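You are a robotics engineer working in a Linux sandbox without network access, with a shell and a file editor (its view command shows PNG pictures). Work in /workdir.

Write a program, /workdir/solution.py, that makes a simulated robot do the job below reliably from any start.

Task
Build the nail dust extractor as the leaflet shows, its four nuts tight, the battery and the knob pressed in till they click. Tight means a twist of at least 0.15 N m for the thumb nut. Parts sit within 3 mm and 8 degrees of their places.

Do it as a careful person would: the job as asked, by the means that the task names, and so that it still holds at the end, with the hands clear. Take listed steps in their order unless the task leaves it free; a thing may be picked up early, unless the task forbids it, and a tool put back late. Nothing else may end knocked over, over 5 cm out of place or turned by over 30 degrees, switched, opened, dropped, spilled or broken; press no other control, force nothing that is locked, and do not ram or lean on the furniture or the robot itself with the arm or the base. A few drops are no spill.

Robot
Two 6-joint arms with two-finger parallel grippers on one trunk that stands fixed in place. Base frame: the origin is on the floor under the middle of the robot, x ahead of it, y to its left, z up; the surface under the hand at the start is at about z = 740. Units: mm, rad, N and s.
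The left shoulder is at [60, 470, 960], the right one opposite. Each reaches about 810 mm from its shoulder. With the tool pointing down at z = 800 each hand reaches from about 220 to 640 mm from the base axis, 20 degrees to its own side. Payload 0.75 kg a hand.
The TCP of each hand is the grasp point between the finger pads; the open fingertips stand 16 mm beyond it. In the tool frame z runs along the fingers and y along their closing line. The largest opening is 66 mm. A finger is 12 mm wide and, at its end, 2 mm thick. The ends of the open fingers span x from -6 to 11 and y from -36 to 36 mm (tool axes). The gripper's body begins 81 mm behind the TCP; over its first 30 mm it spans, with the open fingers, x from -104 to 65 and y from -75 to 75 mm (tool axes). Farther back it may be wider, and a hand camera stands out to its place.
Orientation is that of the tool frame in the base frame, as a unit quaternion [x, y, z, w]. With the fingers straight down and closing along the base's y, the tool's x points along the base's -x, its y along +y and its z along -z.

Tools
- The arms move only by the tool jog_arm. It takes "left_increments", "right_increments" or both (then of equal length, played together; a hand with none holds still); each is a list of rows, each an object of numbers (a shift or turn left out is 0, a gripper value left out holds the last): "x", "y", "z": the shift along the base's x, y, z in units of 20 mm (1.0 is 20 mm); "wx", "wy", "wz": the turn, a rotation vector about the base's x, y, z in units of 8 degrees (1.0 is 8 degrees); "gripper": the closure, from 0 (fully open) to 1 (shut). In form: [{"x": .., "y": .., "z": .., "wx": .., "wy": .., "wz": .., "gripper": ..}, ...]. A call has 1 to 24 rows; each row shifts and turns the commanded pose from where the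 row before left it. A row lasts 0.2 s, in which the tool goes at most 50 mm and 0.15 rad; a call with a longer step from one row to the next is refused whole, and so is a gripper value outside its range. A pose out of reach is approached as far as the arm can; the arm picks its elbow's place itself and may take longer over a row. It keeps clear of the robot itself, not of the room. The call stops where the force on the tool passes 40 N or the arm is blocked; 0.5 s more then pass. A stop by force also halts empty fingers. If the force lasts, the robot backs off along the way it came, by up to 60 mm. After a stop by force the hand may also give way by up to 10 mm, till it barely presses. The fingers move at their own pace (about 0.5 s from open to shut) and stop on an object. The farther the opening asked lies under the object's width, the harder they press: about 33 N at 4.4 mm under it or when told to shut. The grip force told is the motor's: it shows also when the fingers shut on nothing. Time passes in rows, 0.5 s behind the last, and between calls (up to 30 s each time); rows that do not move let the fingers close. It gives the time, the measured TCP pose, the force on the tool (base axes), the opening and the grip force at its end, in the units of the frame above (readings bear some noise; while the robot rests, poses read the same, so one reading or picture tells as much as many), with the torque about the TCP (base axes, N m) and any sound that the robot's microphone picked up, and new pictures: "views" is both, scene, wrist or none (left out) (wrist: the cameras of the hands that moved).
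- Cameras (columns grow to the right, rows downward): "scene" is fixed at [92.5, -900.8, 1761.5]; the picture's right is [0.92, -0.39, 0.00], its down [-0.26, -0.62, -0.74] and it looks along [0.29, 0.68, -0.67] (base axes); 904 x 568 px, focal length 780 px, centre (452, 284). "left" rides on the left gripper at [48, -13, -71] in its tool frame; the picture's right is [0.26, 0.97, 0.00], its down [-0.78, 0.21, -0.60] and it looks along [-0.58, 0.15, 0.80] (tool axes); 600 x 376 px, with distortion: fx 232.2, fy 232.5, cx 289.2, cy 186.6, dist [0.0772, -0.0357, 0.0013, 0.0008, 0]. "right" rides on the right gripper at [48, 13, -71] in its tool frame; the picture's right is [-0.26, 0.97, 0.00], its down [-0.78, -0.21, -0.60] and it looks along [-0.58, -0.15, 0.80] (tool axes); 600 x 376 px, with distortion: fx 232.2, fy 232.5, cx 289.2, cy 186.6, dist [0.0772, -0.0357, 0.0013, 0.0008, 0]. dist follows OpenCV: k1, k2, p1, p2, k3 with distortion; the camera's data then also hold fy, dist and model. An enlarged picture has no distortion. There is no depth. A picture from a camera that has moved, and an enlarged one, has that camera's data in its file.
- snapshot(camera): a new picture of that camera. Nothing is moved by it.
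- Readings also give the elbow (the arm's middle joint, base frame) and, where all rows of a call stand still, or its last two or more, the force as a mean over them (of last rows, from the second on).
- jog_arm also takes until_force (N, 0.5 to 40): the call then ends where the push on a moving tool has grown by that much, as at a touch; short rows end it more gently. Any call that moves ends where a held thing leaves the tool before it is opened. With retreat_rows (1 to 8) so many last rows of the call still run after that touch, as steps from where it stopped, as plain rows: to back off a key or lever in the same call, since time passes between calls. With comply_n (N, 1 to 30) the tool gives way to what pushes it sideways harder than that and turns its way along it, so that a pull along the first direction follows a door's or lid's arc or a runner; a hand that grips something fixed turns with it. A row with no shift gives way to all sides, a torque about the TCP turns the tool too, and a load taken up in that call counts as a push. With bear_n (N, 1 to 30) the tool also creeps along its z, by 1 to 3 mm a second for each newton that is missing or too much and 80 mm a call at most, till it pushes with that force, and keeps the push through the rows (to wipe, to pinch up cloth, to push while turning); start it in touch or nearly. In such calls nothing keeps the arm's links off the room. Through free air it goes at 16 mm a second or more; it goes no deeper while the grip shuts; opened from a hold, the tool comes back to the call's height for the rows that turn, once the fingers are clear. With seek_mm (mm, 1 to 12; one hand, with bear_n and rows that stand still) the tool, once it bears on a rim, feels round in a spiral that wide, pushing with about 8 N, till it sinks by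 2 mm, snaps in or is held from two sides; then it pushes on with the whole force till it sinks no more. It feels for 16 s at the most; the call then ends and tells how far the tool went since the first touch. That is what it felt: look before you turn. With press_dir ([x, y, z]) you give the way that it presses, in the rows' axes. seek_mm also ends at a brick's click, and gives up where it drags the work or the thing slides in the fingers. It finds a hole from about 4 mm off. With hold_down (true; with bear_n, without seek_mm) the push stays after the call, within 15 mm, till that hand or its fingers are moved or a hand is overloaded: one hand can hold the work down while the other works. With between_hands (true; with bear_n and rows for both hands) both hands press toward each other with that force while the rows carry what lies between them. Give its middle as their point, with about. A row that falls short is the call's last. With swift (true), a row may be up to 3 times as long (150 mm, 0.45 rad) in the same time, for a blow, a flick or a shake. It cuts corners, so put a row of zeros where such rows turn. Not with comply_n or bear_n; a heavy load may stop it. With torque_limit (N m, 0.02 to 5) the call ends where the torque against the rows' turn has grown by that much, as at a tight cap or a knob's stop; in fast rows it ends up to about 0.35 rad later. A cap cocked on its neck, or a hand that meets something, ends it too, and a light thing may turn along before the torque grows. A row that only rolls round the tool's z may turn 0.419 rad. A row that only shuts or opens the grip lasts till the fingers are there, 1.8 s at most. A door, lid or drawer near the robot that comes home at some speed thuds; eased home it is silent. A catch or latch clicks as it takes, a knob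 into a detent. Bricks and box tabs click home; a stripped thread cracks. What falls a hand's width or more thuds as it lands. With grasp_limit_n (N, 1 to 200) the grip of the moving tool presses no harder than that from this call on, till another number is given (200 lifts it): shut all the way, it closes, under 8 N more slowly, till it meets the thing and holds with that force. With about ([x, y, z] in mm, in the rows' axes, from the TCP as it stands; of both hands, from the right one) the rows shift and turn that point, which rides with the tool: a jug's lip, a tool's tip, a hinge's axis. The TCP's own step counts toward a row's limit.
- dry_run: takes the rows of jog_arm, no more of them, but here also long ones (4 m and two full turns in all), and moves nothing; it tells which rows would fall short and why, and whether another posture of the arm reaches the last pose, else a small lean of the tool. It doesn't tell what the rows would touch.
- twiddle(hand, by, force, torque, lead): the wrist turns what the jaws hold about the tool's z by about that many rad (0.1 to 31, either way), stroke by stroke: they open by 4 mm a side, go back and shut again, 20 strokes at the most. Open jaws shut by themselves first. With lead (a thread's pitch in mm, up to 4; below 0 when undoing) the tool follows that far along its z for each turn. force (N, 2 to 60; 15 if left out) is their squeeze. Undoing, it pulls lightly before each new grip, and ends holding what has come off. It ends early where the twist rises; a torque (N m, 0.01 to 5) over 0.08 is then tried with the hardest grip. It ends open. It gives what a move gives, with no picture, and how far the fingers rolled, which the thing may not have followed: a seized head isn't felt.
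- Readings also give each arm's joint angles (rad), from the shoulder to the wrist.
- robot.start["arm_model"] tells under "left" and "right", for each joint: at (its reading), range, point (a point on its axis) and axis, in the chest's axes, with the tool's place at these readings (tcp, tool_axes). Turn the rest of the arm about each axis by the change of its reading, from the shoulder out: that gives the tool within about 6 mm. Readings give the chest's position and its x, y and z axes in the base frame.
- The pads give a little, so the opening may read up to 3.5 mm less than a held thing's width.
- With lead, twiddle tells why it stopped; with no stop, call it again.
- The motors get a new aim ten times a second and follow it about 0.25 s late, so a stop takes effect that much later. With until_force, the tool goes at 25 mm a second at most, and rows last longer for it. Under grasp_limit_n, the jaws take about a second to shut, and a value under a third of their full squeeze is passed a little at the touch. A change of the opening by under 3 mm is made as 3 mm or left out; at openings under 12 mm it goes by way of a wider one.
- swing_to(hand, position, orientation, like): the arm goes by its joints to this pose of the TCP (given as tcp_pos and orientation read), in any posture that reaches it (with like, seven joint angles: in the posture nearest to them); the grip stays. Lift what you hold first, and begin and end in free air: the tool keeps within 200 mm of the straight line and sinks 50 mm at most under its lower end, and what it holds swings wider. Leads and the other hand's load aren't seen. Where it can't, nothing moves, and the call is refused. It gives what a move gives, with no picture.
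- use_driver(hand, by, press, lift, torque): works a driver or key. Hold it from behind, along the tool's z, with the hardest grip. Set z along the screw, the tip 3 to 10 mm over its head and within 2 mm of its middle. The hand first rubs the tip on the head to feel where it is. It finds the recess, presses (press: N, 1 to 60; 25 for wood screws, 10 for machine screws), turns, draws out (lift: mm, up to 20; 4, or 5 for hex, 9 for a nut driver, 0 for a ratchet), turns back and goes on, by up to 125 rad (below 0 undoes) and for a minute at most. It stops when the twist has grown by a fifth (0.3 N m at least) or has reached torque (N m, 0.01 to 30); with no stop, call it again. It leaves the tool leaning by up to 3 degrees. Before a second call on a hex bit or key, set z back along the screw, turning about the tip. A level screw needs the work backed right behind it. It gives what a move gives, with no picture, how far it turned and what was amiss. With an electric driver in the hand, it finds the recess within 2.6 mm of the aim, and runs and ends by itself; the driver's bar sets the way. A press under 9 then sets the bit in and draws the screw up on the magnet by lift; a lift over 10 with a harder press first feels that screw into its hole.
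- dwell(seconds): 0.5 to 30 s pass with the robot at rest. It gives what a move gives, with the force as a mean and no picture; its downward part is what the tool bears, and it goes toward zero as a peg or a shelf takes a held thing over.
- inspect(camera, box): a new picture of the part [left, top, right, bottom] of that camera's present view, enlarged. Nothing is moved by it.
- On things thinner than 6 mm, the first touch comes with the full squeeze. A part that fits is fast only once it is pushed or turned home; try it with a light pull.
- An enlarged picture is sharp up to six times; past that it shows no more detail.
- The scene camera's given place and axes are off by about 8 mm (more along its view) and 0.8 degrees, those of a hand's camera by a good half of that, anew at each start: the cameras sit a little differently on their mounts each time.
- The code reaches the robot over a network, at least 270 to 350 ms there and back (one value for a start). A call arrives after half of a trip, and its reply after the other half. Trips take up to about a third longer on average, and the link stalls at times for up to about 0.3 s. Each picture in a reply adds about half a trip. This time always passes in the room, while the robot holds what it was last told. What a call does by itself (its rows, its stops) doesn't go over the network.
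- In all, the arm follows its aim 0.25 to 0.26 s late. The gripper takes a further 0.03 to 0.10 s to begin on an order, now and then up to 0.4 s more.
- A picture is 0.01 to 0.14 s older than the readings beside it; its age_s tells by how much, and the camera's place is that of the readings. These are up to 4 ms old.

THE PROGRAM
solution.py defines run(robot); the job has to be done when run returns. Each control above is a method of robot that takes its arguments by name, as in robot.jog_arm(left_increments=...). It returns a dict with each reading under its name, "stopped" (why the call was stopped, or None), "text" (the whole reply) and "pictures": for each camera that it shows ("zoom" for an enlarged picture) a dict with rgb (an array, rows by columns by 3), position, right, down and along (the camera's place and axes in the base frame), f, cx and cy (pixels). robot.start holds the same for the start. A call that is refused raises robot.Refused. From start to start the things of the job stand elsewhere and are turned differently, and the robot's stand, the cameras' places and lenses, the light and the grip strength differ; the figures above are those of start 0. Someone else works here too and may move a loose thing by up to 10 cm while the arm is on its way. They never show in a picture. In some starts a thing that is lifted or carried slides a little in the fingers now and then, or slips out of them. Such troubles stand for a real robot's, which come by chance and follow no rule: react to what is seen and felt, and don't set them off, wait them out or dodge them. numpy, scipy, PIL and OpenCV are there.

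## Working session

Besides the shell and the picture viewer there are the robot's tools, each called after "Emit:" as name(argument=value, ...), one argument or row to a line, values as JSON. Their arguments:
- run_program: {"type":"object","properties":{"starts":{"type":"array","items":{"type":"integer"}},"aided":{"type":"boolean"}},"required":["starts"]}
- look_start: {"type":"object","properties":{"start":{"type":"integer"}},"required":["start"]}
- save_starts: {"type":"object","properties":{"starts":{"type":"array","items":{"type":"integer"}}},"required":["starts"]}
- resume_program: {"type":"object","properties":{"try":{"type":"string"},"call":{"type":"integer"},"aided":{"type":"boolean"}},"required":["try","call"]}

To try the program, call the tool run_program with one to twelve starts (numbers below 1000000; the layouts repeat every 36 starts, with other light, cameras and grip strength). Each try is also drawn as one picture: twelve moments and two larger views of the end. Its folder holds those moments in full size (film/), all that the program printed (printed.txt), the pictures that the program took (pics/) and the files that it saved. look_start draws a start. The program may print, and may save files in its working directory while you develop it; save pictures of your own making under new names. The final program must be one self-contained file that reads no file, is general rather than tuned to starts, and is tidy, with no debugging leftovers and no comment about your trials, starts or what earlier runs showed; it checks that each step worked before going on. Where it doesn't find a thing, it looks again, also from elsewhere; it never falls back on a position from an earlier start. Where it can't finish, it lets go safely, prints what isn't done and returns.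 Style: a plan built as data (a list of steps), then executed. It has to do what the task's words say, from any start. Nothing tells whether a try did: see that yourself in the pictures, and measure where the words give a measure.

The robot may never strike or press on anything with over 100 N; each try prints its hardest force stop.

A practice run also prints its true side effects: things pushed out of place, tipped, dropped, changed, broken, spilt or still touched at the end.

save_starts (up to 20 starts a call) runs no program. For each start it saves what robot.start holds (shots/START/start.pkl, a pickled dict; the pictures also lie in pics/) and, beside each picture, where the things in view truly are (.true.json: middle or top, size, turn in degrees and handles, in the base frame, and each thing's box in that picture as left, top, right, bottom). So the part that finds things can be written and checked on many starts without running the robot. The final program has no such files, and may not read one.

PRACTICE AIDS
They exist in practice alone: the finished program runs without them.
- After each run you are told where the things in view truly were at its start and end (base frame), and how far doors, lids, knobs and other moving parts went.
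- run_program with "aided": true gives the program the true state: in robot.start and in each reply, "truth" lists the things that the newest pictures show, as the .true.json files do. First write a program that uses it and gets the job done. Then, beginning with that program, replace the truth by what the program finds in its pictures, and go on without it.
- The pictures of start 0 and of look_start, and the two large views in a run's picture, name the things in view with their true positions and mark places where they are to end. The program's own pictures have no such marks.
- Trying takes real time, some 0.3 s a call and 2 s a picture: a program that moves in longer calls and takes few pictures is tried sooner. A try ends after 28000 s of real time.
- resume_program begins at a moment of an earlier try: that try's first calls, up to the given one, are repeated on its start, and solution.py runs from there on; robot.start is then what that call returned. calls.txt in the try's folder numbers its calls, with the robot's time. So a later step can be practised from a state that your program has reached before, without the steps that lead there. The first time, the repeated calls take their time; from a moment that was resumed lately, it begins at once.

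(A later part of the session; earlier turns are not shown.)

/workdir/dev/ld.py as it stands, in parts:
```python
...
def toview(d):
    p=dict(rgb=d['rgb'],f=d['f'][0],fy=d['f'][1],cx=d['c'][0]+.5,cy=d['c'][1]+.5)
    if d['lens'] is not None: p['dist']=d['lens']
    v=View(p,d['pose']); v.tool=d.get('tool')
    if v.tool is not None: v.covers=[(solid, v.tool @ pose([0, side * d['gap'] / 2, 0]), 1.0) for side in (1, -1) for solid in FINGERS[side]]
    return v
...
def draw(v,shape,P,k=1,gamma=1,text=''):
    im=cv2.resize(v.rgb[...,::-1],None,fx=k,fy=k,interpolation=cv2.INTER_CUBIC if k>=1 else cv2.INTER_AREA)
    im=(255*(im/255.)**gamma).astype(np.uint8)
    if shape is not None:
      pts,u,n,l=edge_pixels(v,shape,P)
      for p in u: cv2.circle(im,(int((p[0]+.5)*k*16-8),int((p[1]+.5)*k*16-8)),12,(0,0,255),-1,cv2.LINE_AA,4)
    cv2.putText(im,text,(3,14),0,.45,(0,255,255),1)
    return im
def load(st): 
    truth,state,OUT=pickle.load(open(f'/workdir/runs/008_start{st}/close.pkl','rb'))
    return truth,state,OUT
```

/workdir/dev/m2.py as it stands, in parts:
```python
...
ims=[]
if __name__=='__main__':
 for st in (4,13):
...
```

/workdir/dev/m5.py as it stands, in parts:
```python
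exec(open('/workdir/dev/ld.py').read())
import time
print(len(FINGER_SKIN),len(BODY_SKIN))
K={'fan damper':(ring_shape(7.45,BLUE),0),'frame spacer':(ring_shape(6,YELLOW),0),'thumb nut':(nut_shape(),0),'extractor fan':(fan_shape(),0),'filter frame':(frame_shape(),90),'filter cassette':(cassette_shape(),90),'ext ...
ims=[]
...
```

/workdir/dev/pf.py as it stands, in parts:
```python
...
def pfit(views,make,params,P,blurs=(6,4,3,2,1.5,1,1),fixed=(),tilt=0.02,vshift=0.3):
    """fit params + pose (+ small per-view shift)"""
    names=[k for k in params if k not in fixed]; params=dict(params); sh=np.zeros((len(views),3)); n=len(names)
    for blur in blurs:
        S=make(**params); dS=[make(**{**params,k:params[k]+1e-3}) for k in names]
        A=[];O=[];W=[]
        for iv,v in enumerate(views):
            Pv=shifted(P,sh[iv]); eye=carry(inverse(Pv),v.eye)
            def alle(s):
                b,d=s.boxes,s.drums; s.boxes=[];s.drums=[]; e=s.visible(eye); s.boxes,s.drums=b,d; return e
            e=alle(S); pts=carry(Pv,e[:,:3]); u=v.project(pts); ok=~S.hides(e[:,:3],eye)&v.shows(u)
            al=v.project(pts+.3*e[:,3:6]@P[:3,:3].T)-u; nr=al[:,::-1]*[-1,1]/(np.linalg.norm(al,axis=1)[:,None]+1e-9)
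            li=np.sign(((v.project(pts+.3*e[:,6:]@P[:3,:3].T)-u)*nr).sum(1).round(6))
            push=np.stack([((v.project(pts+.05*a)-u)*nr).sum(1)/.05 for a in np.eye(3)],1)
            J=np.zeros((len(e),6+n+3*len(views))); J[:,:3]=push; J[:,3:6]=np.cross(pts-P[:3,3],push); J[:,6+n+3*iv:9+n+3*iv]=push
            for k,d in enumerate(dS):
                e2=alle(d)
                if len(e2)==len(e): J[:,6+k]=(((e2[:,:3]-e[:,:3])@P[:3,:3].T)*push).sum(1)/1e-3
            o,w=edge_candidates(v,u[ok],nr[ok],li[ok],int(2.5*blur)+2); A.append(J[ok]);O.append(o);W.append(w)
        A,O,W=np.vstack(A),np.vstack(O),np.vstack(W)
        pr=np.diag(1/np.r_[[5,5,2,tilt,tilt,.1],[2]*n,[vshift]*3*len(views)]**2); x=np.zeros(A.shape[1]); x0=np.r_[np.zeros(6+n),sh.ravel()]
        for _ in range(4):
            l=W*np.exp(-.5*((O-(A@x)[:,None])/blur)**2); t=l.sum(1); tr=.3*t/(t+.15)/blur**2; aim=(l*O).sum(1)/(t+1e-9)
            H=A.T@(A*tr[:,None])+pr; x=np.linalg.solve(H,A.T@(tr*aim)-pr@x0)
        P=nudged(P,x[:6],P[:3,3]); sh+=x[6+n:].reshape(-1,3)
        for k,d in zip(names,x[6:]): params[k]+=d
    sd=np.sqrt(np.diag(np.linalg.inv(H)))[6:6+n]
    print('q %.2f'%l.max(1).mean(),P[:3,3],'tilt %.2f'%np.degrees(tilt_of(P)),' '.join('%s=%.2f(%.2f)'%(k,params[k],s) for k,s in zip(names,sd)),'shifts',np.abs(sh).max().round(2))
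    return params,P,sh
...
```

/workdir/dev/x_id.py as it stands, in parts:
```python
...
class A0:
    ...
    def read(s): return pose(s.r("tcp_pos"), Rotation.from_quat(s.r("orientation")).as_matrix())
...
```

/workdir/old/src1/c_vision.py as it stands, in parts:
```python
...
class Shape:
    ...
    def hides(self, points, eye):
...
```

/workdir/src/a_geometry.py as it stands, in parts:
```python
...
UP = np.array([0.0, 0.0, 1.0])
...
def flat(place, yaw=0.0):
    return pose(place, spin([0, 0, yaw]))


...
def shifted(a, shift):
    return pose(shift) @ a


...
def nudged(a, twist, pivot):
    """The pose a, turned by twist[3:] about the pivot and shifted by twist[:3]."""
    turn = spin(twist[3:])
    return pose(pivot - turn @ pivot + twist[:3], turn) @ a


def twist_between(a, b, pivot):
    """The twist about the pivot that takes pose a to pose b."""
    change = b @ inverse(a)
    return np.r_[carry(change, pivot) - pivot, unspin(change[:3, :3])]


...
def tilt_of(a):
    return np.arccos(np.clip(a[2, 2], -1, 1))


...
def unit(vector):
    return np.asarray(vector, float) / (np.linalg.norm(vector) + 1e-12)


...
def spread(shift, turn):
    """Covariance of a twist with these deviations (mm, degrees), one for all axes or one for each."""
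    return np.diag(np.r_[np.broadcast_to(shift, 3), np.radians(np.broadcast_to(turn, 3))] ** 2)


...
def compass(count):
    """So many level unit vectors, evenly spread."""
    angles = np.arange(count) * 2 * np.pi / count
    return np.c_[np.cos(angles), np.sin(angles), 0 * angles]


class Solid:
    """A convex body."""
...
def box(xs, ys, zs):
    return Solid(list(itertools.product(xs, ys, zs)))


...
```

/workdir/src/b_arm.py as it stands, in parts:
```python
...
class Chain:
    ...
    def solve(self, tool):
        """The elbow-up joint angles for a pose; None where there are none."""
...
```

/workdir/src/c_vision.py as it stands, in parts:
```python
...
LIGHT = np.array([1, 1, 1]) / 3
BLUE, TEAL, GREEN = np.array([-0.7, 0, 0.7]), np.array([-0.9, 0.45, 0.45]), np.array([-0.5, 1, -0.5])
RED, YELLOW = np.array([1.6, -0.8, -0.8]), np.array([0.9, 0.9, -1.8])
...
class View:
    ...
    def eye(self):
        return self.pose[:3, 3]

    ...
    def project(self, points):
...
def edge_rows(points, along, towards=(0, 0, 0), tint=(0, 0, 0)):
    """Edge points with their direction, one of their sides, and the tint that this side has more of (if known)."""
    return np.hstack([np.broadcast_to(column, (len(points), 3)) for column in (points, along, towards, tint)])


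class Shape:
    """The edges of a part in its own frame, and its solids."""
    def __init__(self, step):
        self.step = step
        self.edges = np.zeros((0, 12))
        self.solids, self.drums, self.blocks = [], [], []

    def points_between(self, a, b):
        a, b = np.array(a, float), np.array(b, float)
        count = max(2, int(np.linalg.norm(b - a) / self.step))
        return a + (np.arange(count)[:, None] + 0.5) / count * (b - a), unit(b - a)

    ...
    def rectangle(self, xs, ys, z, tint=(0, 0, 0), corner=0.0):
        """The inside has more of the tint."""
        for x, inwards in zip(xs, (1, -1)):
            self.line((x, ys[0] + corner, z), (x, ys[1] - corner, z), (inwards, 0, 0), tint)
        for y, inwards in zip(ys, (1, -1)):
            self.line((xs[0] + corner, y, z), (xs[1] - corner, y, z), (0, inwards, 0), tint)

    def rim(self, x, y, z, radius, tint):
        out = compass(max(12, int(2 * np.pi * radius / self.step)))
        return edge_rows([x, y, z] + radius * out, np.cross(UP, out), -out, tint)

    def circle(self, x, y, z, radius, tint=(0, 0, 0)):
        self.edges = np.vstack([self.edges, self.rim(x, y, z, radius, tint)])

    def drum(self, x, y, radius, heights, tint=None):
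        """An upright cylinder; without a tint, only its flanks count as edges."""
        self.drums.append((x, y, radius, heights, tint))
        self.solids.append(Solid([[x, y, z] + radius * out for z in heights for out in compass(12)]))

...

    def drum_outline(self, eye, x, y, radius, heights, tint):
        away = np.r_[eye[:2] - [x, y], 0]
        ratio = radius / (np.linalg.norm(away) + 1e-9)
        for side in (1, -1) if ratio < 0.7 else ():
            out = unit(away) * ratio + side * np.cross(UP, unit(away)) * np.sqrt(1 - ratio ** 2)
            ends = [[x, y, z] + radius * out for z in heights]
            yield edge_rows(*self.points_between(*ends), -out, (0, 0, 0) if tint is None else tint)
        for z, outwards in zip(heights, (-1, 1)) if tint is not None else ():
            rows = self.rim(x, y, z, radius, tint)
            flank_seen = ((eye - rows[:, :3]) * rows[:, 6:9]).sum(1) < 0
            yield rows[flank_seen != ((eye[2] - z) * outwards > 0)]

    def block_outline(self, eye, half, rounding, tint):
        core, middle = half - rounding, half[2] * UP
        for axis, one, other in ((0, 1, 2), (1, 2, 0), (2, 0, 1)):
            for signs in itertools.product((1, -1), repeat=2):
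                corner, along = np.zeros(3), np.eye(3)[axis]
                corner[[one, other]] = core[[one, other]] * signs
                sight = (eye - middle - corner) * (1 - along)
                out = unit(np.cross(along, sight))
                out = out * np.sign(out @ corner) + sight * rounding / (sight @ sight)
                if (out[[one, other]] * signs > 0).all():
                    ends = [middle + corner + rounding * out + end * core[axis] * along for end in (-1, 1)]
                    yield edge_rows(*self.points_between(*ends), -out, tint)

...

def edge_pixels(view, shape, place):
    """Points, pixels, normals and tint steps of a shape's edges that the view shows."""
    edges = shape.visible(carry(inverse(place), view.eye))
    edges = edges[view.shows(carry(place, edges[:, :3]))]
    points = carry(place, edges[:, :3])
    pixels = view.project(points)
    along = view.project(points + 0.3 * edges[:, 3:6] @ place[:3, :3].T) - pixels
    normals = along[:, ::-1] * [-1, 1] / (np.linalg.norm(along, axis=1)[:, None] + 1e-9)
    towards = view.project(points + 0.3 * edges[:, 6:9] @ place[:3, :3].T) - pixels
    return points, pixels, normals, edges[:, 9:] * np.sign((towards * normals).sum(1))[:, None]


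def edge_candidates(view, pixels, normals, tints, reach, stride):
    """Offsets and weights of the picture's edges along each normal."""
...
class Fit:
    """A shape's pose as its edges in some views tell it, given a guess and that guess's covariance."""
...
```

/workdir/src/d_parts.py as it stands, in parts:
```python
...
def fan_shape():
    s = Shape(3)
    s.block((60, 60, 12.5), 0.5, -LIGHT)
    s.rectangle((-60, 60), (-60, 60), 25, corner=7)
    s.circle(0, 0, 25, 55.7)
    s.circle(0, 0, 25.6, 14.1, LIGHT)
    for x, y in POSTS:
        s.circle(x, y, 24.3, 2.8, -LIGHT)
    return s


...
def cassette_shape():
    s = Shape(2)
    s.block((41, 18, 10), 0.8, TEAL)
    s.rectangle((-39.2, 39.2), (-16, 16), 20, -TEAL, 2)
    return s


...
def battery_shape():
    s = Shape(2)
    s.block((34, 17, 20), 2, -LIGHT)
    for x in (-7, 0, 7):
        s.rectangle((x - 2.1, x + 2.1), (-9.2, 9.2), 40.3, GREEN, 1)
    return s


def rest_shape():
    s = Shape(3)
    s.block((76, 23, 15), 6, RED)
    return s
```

View /workdir/out/m1.png

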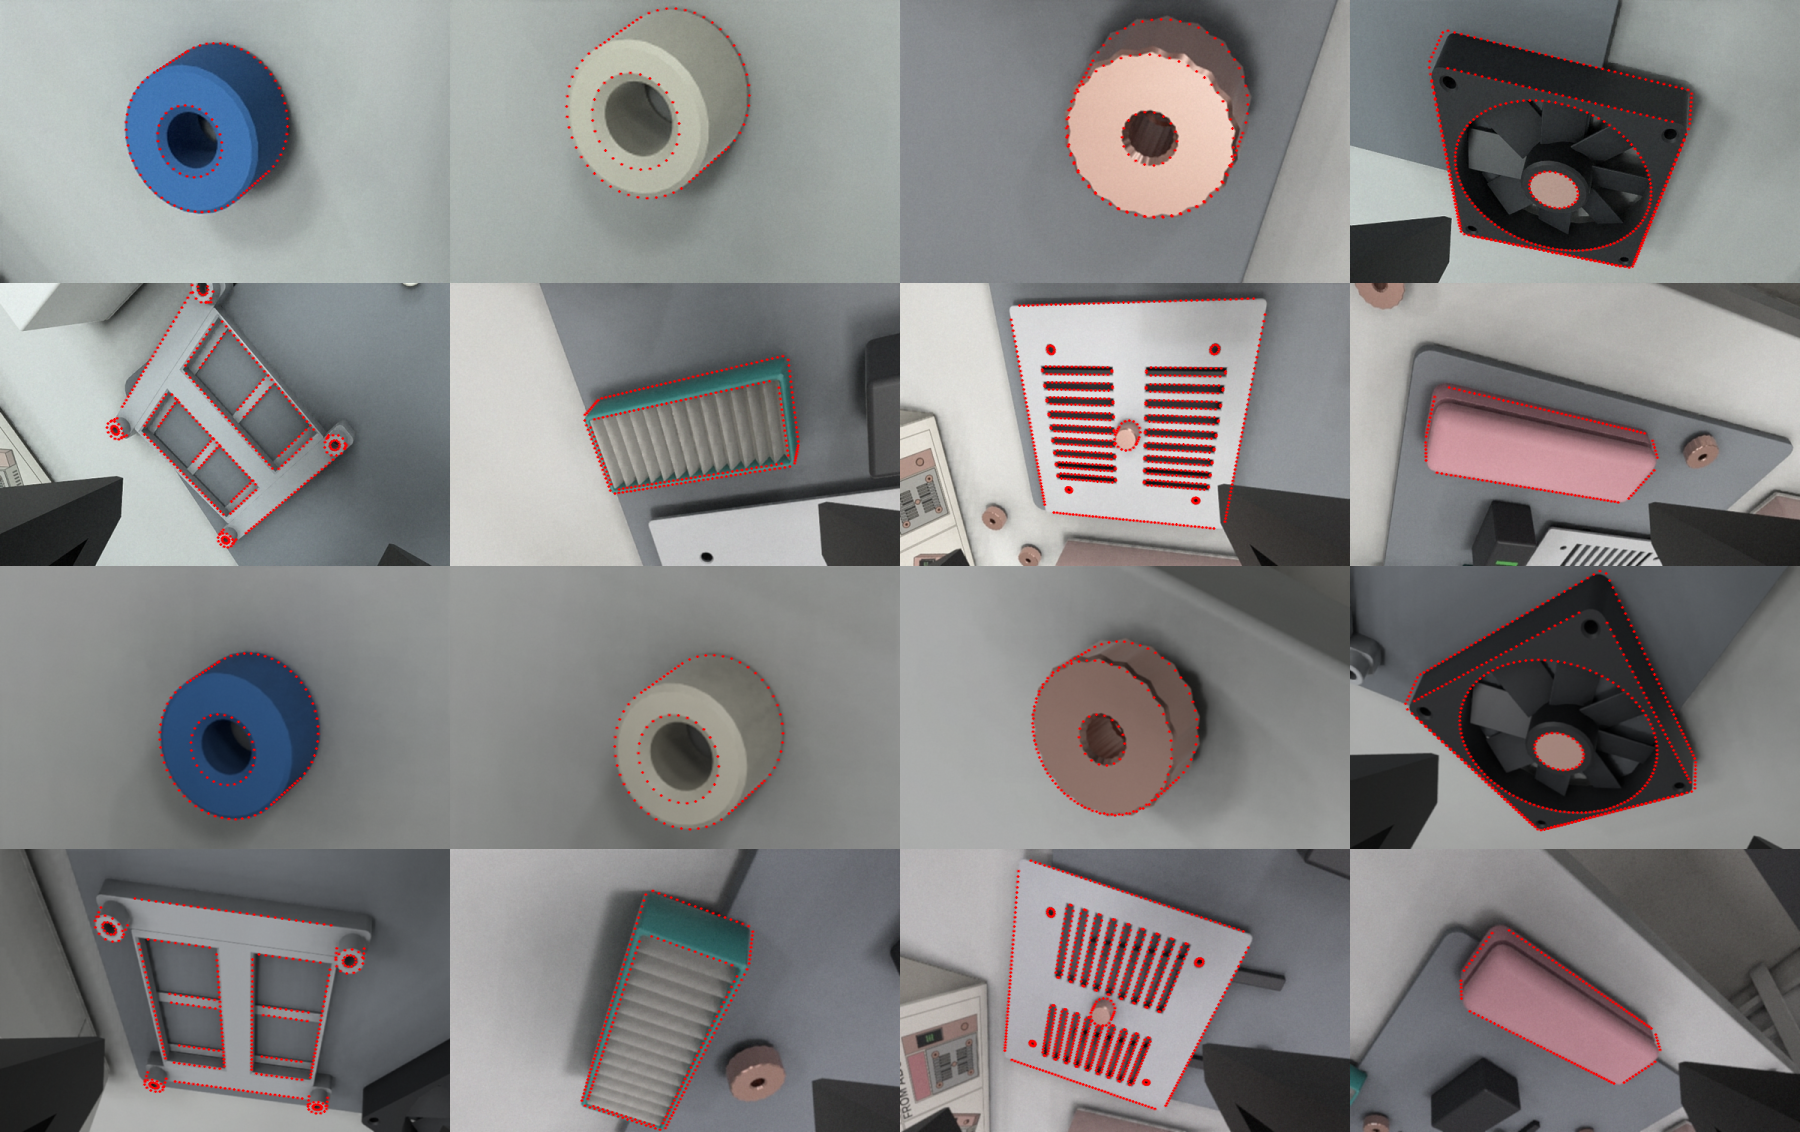

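```bash
cd /workdir; python3 - <<'E'
import cv2,numpy as np
a=cv2.imread('out/close/s4_26_wrist_rest.png')[110:310,80:430]; b=cv2.imread('out/close/s4_27_wrist_rest.png')[10:210,150:500]
c=cv2.imread('out/close/s13_19_filter_cassette.png')[0:200,150:500]; d=cv2.imread('out/close/s4_18_filter_cassette.png')[90:290,150:500]
M=np.vstack([np.hstack([a,b]),np.hstack([c,d])]); cv2.imwrite('out/m1.png',cv2.resize(M,None,fx=2.2,fy=2.2,interpolation=cv2.INTER_CUBIC))
E
```

```text
(no output)
```

View /workdir/out/m1.png

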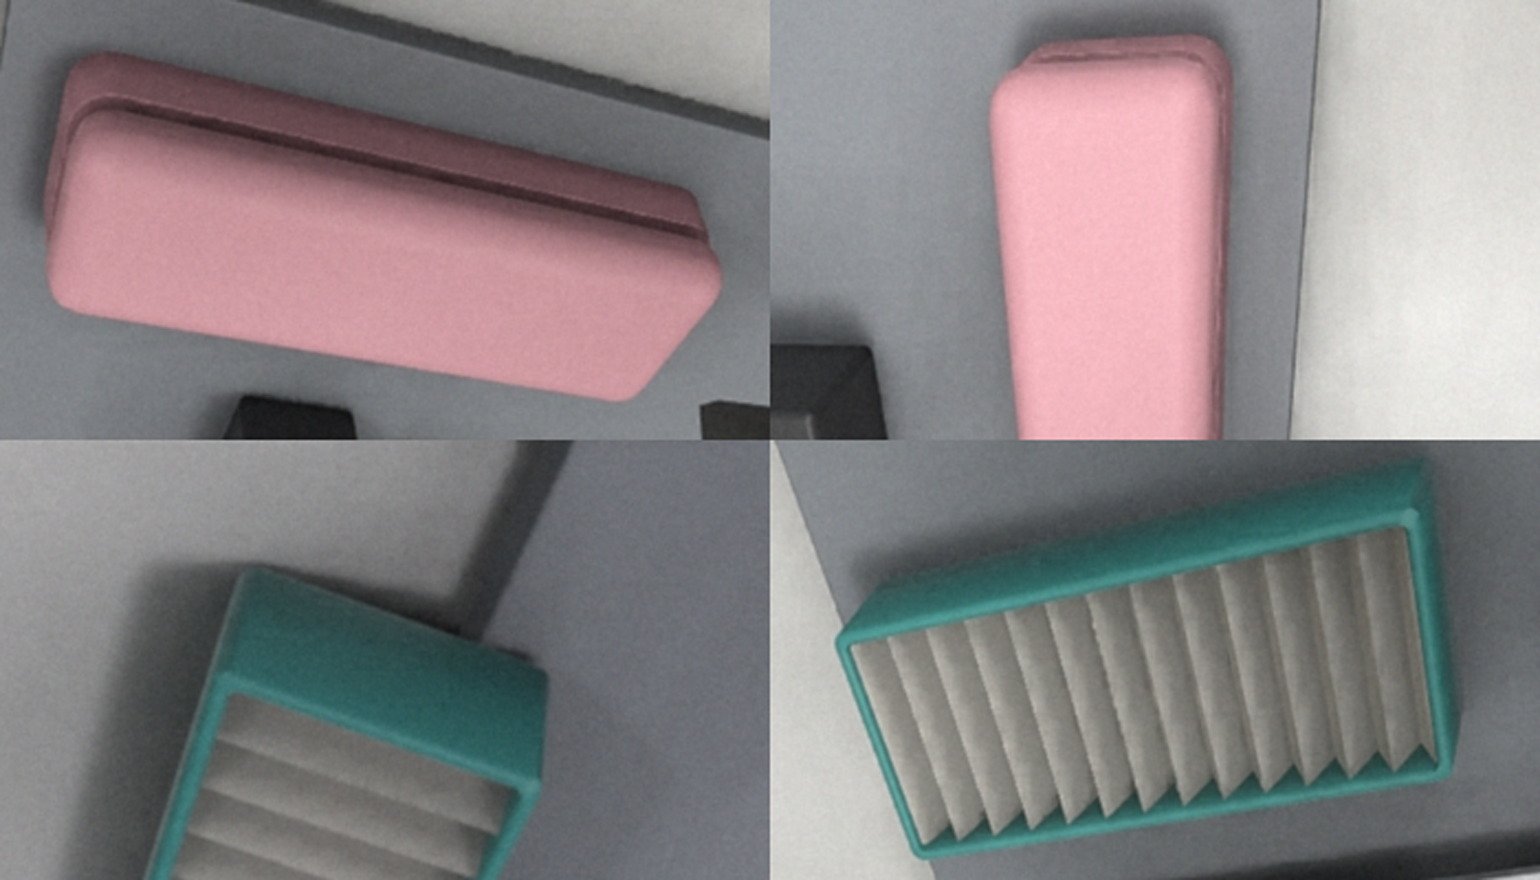

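```bash
cd /workdir; python3 - <<'E'
p='src/c_vision.py'; s=open(p).read()
a=s.index('    def drum(self, x'); b=s.index('    def drum_outline')
s=s[:a]+'''    def lips(self, *rectangle):
        """The inner edges of a rim, which are sharp only where one looks over the rim."""
        count = len(self.edges)
        self.rectangle(*rectangle)
        self.edges, self.near_edges = self.edges[:count], self.edges[count:]

    def drum(self, x, y, radius, heights, tint=None):
        """An upright cylinder; without a tint, only its flanks count as edges."""
        self.drums.append((x, y, radius, heights, tint))
        self.solids.append(Solid([[x, y, z] + radius * out for z in np.subtract(heights, (0, 0.5)) for out in compass(12)]))

    def block(self, half_x, half_y, heights, rounding, corner, tint):
        """A box whose level edges and upright corners are rounded."""
        half = np.array([half_x, half_y, (heights[1] - heights[0]) / 2])
        self.blocks.append((np.mean(heights) * UP, half, (rounding, rounding, corner), tint))
        self.solids.append(box((-half_x, half_x), (-half_y, half_y), np.subtract(heights, (0, 0.5))))

'''+s[b:]
a=s.index('    def block_outline'); b=s.index('def edge_pixels')
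s=s[:a]+'''    def block_outline(self, eye, middle, half, roundings, tint):
        for axis, others in enumerate(([1, 2], [0, 2], [0, 1])):
            along, rounding = np.eye(3)[axis], roundings[axis]
            length = half[axis] - roundings[2 if axis < 2 else 0]
            for signs in itertools.product((1, -1), repeat=2):
                corner = np.zeros(3)
                corner[others] = (half[others] - rounding) * signs
                sight = (eye - middle - corner) * (1 - along)
                out = unit(np.cross(along, sight))
                out = out * np.sign(out @ corner) + sight * rounding / (sight @ sight)
                if (out[others] * signs > 0).all():
                    ends = [middle + corner + rounding * out + end * length * along for end in (-1, 1)]
                    yield edge_rows(*self.points_between(*ends), -out, tint)

    def visible(self, eye):
        """The edge rows that can be seen from the eye."""
        near = self.near_edges[((eye - self.near_edges[:, :3]) * self.near_edges[:, 6:9]).sum(1) < 0.05 * eye[2]]
        edges = np.vstack([self.edges, near, *(rows for drum in self.drums for rows in self.drum_outline(eye, *drum))])
        for solid in self.solids:
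            edges = edges[~solid.hides(edges[:, :3], eye, -0.3)]
        return np.vstack([edges, *(rows for block in self.blocks for rows in self.block_outline(eye, *block))])


'''+s[b:]
s=s.replace("self.edges = np.zeros((0, 12))","self.edges = self.near_edges = np.zeros((0, 12))")
open(p,'w').write(s)
p='src/d_parts.py'; s=open(p).read()
s=s.replace("s.block((60, 60, 12.5), 0.5, -LIGHT)","s.block(60, 60, (0, 25), 0.1, 6, -LIGHT)")
s=s.replace("s.block((41, 18, 10), 0.8, TEAL)","s.block(41, 18, (0, 20), 1, 1.5, TEAL)").replace("s.rectangle((-39.2, 39.2), (-16, 16), 20, -TEAL, 2)","s.lips((-39.2, 39.2), (-16, 16), 20, -TEAL, 2)")
s=s.replace("s.block((34, 17, 20), 2, -LIGHT)","s.block(34, 17, (0, 40), 2, 2, -LIGHT)")
s=s.replace("    s.block((76, 23, 15), 6, RED)","    s.block(76, 23, (0, 15), 0.5, 8, RED)\n    s.block(75, 22, (15, 30), 6, 6, RED)")
open(p,'w').write(s)
E
cat > dev/m6.py <<'E'
exec(open('/workdir/dev/ld.py').read())
import inspect as I
def pfit(sets,make,fixed=(),blurs=(3,2,1.5,1,1),stride=1):
    params={k:v.default for k,v in I.signature(make).parameters.items()}; names=[k for k in params if k not in fixed]; n=len(names)
    nv=sum(len(V) for V,P in sets); sh=np.zeros((nv,3)); Ps=[P for V,P in sets]; N=n+6*len(sets)+3*nv
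    for blur in blurs:
        blur*=stride; S=make(**params); dS=[make(**{**params,k:params[k]+1e-3}) for k in names]; A=[];O=[];W=[];iv=0
        for i,(V,_) in enumerate(sets):
          for v in V:
            P=shifted(Ps[i],sh[iv]); pts,u,nr,ti=edge_pixels(v,S,P)
            push=np.stack([((v.project(pts+.05*a)-u)*nr).sum(1)/.05 for a in np.eye(3)],1); J=np.zeros((len(pts),N))
            J[:,n+6*i:n+6*i+6]=np.c_[push,np.cross(pts-P[:3,3],push)]; o=n+6*len(sets)+3*iv; J[:,o:o+3]=push; iv+=1
            for k,d in enumerate(dS):
                p2=edge_pixels(v,d,P)[0]
                if len(p2)==len(pts): J[:,k]=((p2-pts)*push).sum(1)/1e-3
            o,w=edge_candidates(v,u,nr,ti,int(2.5*blur/stride)+2,stride); A.append(J);O.append(o);W.append(w)
        A,O,W=np.vstack(A),np.vstack(O),np.vstack(W)
        pr=np.diag(1/np.r_[[1.]*n,[5,5,2,.03,.03,.1]*len(sets),[.3]*3*nv]**2); x=np.zeros(N); x0=np.r_[np.zeros(N-3*nv),sh.ravel()]
        for _ in range(4):
            l=W*np.exp(-.5*((O-(A@x)[:,None])/blur)**2); t=l.sum(1); tr=.3*t/(t+.15)/blur**2; aim=(l*O).sum(1)/(t+1e-9)
            H=A.T@(A*tr[:,None])+pr; x=np.linalg.solve(H,A.T@(tr*aim)-pr@x0)
        Ps=[nudged(P,x[n+6*i:n+6*i+6],P[:3,3]) for i,P in enumerate(Ps)]; sh+=x[N-3*nv:].reshape(-1,3)
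        for k,d in zip(names,x): params[k]+=d
    sd=np.sqrt(np.diag(np.linalg.inv(H)))[:n]
    print(make.__name__,'q %.2f'%l.max(1).mean(),[('%.1f'%np.degrees(tilt_of(P)),P[2,3].round(1)) for P in Ps],' '.join('%s=%.2f(%.2f)'%(k,params[k],s) for k,s in zip(names,sd)),'shifts',np.abs(sh).max().round(2))
    return make(**params),Ps
def cassette(l=41.1,w=18.1,h=20.1,ro=1,li=39.1,wi=16.1,zi=19.9,z0=0):
    s=Shape(2); s.block(l,w,(z0,h),ro,1.6,TEAL); s.lips((-li,li),(-wi,wi),zi,-TEAL,2); return s
def rest(l=76,w=23,b=15,c=8.1,l2=75.1,w2=22.1,ro=6.1,z0=0,h=30):
    s=Shape(3); s.block(l,w,(z0,b),.5,c,RED); s.block(l2,w2,(15,h),ro,ro,RED); return s
def damper(r=7.45,z0=.4,z1=9.6,hole=2.8,hz=9.2,cs=3.65):
    s=Shape(.8); s.drum(0,0,r,(z0,z1),BLUE); s.circle(0,0,hz,hole,-LIGHT); s.circle(0,0,10,cs); return s
def spacer(r=6,z0=.4,z1=9.6,hole=2.8,hz=9.2,cs=3.65):
    s=Shape(.8); s.drum(0,0,r,(z0,z1),YELLOW); s.circle(0,0,hz,hole,-LIGHT); s.circle(0,0,10,cs); return s
def nut(r=10.8,z0=4,z1=13.8,hole=3.5,r2=10.6):
    s=Shape(1.2); s.drum(0,0,r,(z0,z1),RED); s.circle(0,0,14,hole,-LIGHT); s.circle(0,0,14,r2); return s
def battery(l=34.1,w=17.1,ro=2,z0=0,h=40,bp=7,bt=2.1,bw=9.3,lz=40.3):
    s=Shape(2); s.block(l,w,(z0,h),ro,ro,-LIGHT)
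    for x in (-bp,0,bp): s.rectangle((x-bt,x+bt),(-bw,bw),lz,GREEN,1)
    return s
if __name__=='__main__':
  ims=[]
  for name,mk,dy,fixed in (('filter cassette',cassette,90,('h',)),('wrist rest',rest,0,('h','b')),('fan damper',damper,0,()),('frame spacer',spacer,0,()),('thumb nut',nut,0,()),('battery',battery,0,('h',))):
    sets=[]
    for st in (4,13):
        truth,state,OUT=load(st); V=[toview(o[2]) for o in OUT if o[0]==name]
        if name=='battery':
            if st==13: continue
            P0=flat([440,-293.6,748]); small=False
        else:
            t=[t for t in truth if t['name']==name][0]; P0=flat([*t['centre'][:2],t['centre'][2]-t['size'][2]/2],np.radians(t['yaw']+dy)); P0=shifted(P0,{4:[-1,-4,0],13:[0,0,0]}[st]); small=max(t['size'])<30
        sets.append((V,Fit(V,mk(),P0,spread([4,4,2],.1 if small else [6,6,3]),Fit.WIDE,stride=3 if small else 1.5).pose))
    S,Ps=pfit(sets,mk,fixed,(4,3,2,2,1.5,1.5,1,1),2 if small else 1)
    for v in sets[0][0][:2]: ims.append(draw(v,S,Fit([v],S,Ps[0],spread(1,.3),Fit.FINE).pose,.75))
    for (V,_),P in zip(sets,Ps):
        print('   ',[twist_between(P,Fit([v],S,P,spread(4,.1 if small else 5),Fit.NEAR,stride=1.5 if small else 1).pose,P[:3,3]).__mul__([1,1,1,57,57,57]).round(1).tolist()[:5] for v in V])
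  tile(ims,4,'out/m1.png')
E
python3 dev/m6.py
```

```text
cassette q 0.81 [('0.6', np.float64(746.7)), ('18.1', np.float64(747.2))] l=40.64(0.08) w=17.70(0.04) ro=0.50(0.45) li=39.21(0.14) wi=16.20(0.06) zi=19.55(0.38) z0=0.23(0.65) shifts 0.28
    [[-0.4, -0.0, 0.0, -0.2, 0.0], [-0.0, -0.1, -0.0, -0.1, -0.3], [0.4, -0.2, -0.3, 0.1, 0.0], [0.0, 0.2, 0.1, 0.2, 0.1]]
    [[-0.1, -0.1, 0.5, -0.8, -0.1], [0.2, -0.1, -0.3, -0.2, -0.0], [0.5, 0.3, -0.7, 0.2, -0.8], [0.2, -0.3, -0.4, -0.6, -0.1], [-0.2, 0.2, 0.5, 0.7, 0.2]]
rest q 0.69 [('4.7', np.float64(755.6)), ('5.2', np.float64(756.6))] l=76.60(0.13) w=23.41(0.06) c=10.04(0.41) l2=76.34(0.22) w2=23.40(0.09) ro=18.23(0.54) z0=-9.64(0.37) shifts 0.59
    [[0.4, -0.1, -1.9, -1.0, 0.1], [-0.2, -0.4, 0.3, 0.6, 2.9], [-1.9, -1.5, 6.4, -2.9, -2.7], [-0.7, -0.5, 2.3, 0.9, -7.3], [-1.4, 0.1, 3.3, -2.5, -3.2]]
    [[0.4, -0.0, -1.7, -1.4, -0.3], [-0.8, -0.3, 1.8, 0.3, 3.2], [-0.7, 0.8, -3.0, 1.5, 5.2], [-1.8, -0.3, 4.2, -2.8, -5.5], [-3.7, -1.7, 10.9, -4.2, -5.9]]
damper q 0.96 [('0.4', np.float64(737.9)), ('0.6', np.float64(739.8))] r=7.49(0.02) z0=1.11(0.15) z1=10.23(0.12) hole=2.83(0.02) hz=9.99(0.10) cs=2.82(0.02) shifts 0.44
    [[-0.4, 0.0, -0.2, -0.0, -0.0], [0.1, -0.2, 0.0, 0.0, 0.0], [0.3, 0.4, -0.0, -0.0, 0.0], [0.1, -0.2, -0.1, -0.0, 0.0]]
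    [[-0.1, 0.1, 0.4, -0.0, 0.0], [-0.1, -0.1, -0.1, 0.0, -0.0], [0.2, 0.1, 0.1, -0.0, 0.0], [-0.0, -0.1, -0.0, -0.0, 0.0]]
spacer q 0.67 [('0.5', np.float64(738.4)), ('0.8', np.float64(740.3))] r=6.03(0.02) z0=1.04(0.15) z1=10.24(0.10) hole=2.81(0.02) hz=10.00(0.09) cs=2.80(1.00) shifts 0.35
    [[-0.2, -0.2, 0.0, -0.0, -0.0], [0.1, 0.1, 0.5, 0.0, 0.0], [-0.3, 0.4, -0.0, -0.0, 0.0], [0.3, -0.3, -0.1, 0.0, -0.0]]
    [[-0.0, 0.0, 1.2, 0.0, -0.0], [0.1, -0.0, -0.2, 0.0, 0.0], [0.0, 0.2, 0.2, -0.0, 0.0], [-0.2, -0.2, 0.1, -0.0, 0.0]]
nut q 0.78 [('0.3', np.float64(746.7)), ('0.3', np.float64(739.5))] r=11.03(0.04) z0=4.19(0.17) z1=13.47(0.14) hole=3.51(0.04) r2=10.63(0.03) shifts 0.29
    [[-0.0, 0.0, 0.4, 0.0, -0.0], [-0.1, -0.2, 0.2, -0.0, -0.0], [0.4, 0.1, -0.1, 0.0, 0.0], [-0.1, 0.0, -0.2, -0.0, -0.0]]
    [[0.1, 0.0, 0.4, 0.0, -0.0], [-0.2, 0.1, -0.1, -0.0, 0.0], [0.0, -0.3, -0.1, 0.0, -0.0], [-0.1, 0.3, 0.4, 0.0, -0.0]]
battery q 0.86 [('0.2', np.float64(748.8))] l=33.90(0.15) w=16.79(0.09) ro=2.61(0.44) z0=-1.84(0.42) bp=7.02(0.08) bt=2.54(0.06) bw=9.54(0.12) lz=40.55(0.28) shifts 0.26
    [[-0.0, -0.5, -0.3, -0.3, 0.2], [-0.2, -0.0, 0.2, 0.3, -0.0], [-0.3, 0.0, 0.3, 0.1, -0.1], [0.7, 0.2, -0.7, -0.1, -0.1], [-0.3, -0.1, 0.5, -0.1, -0.0]]
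```

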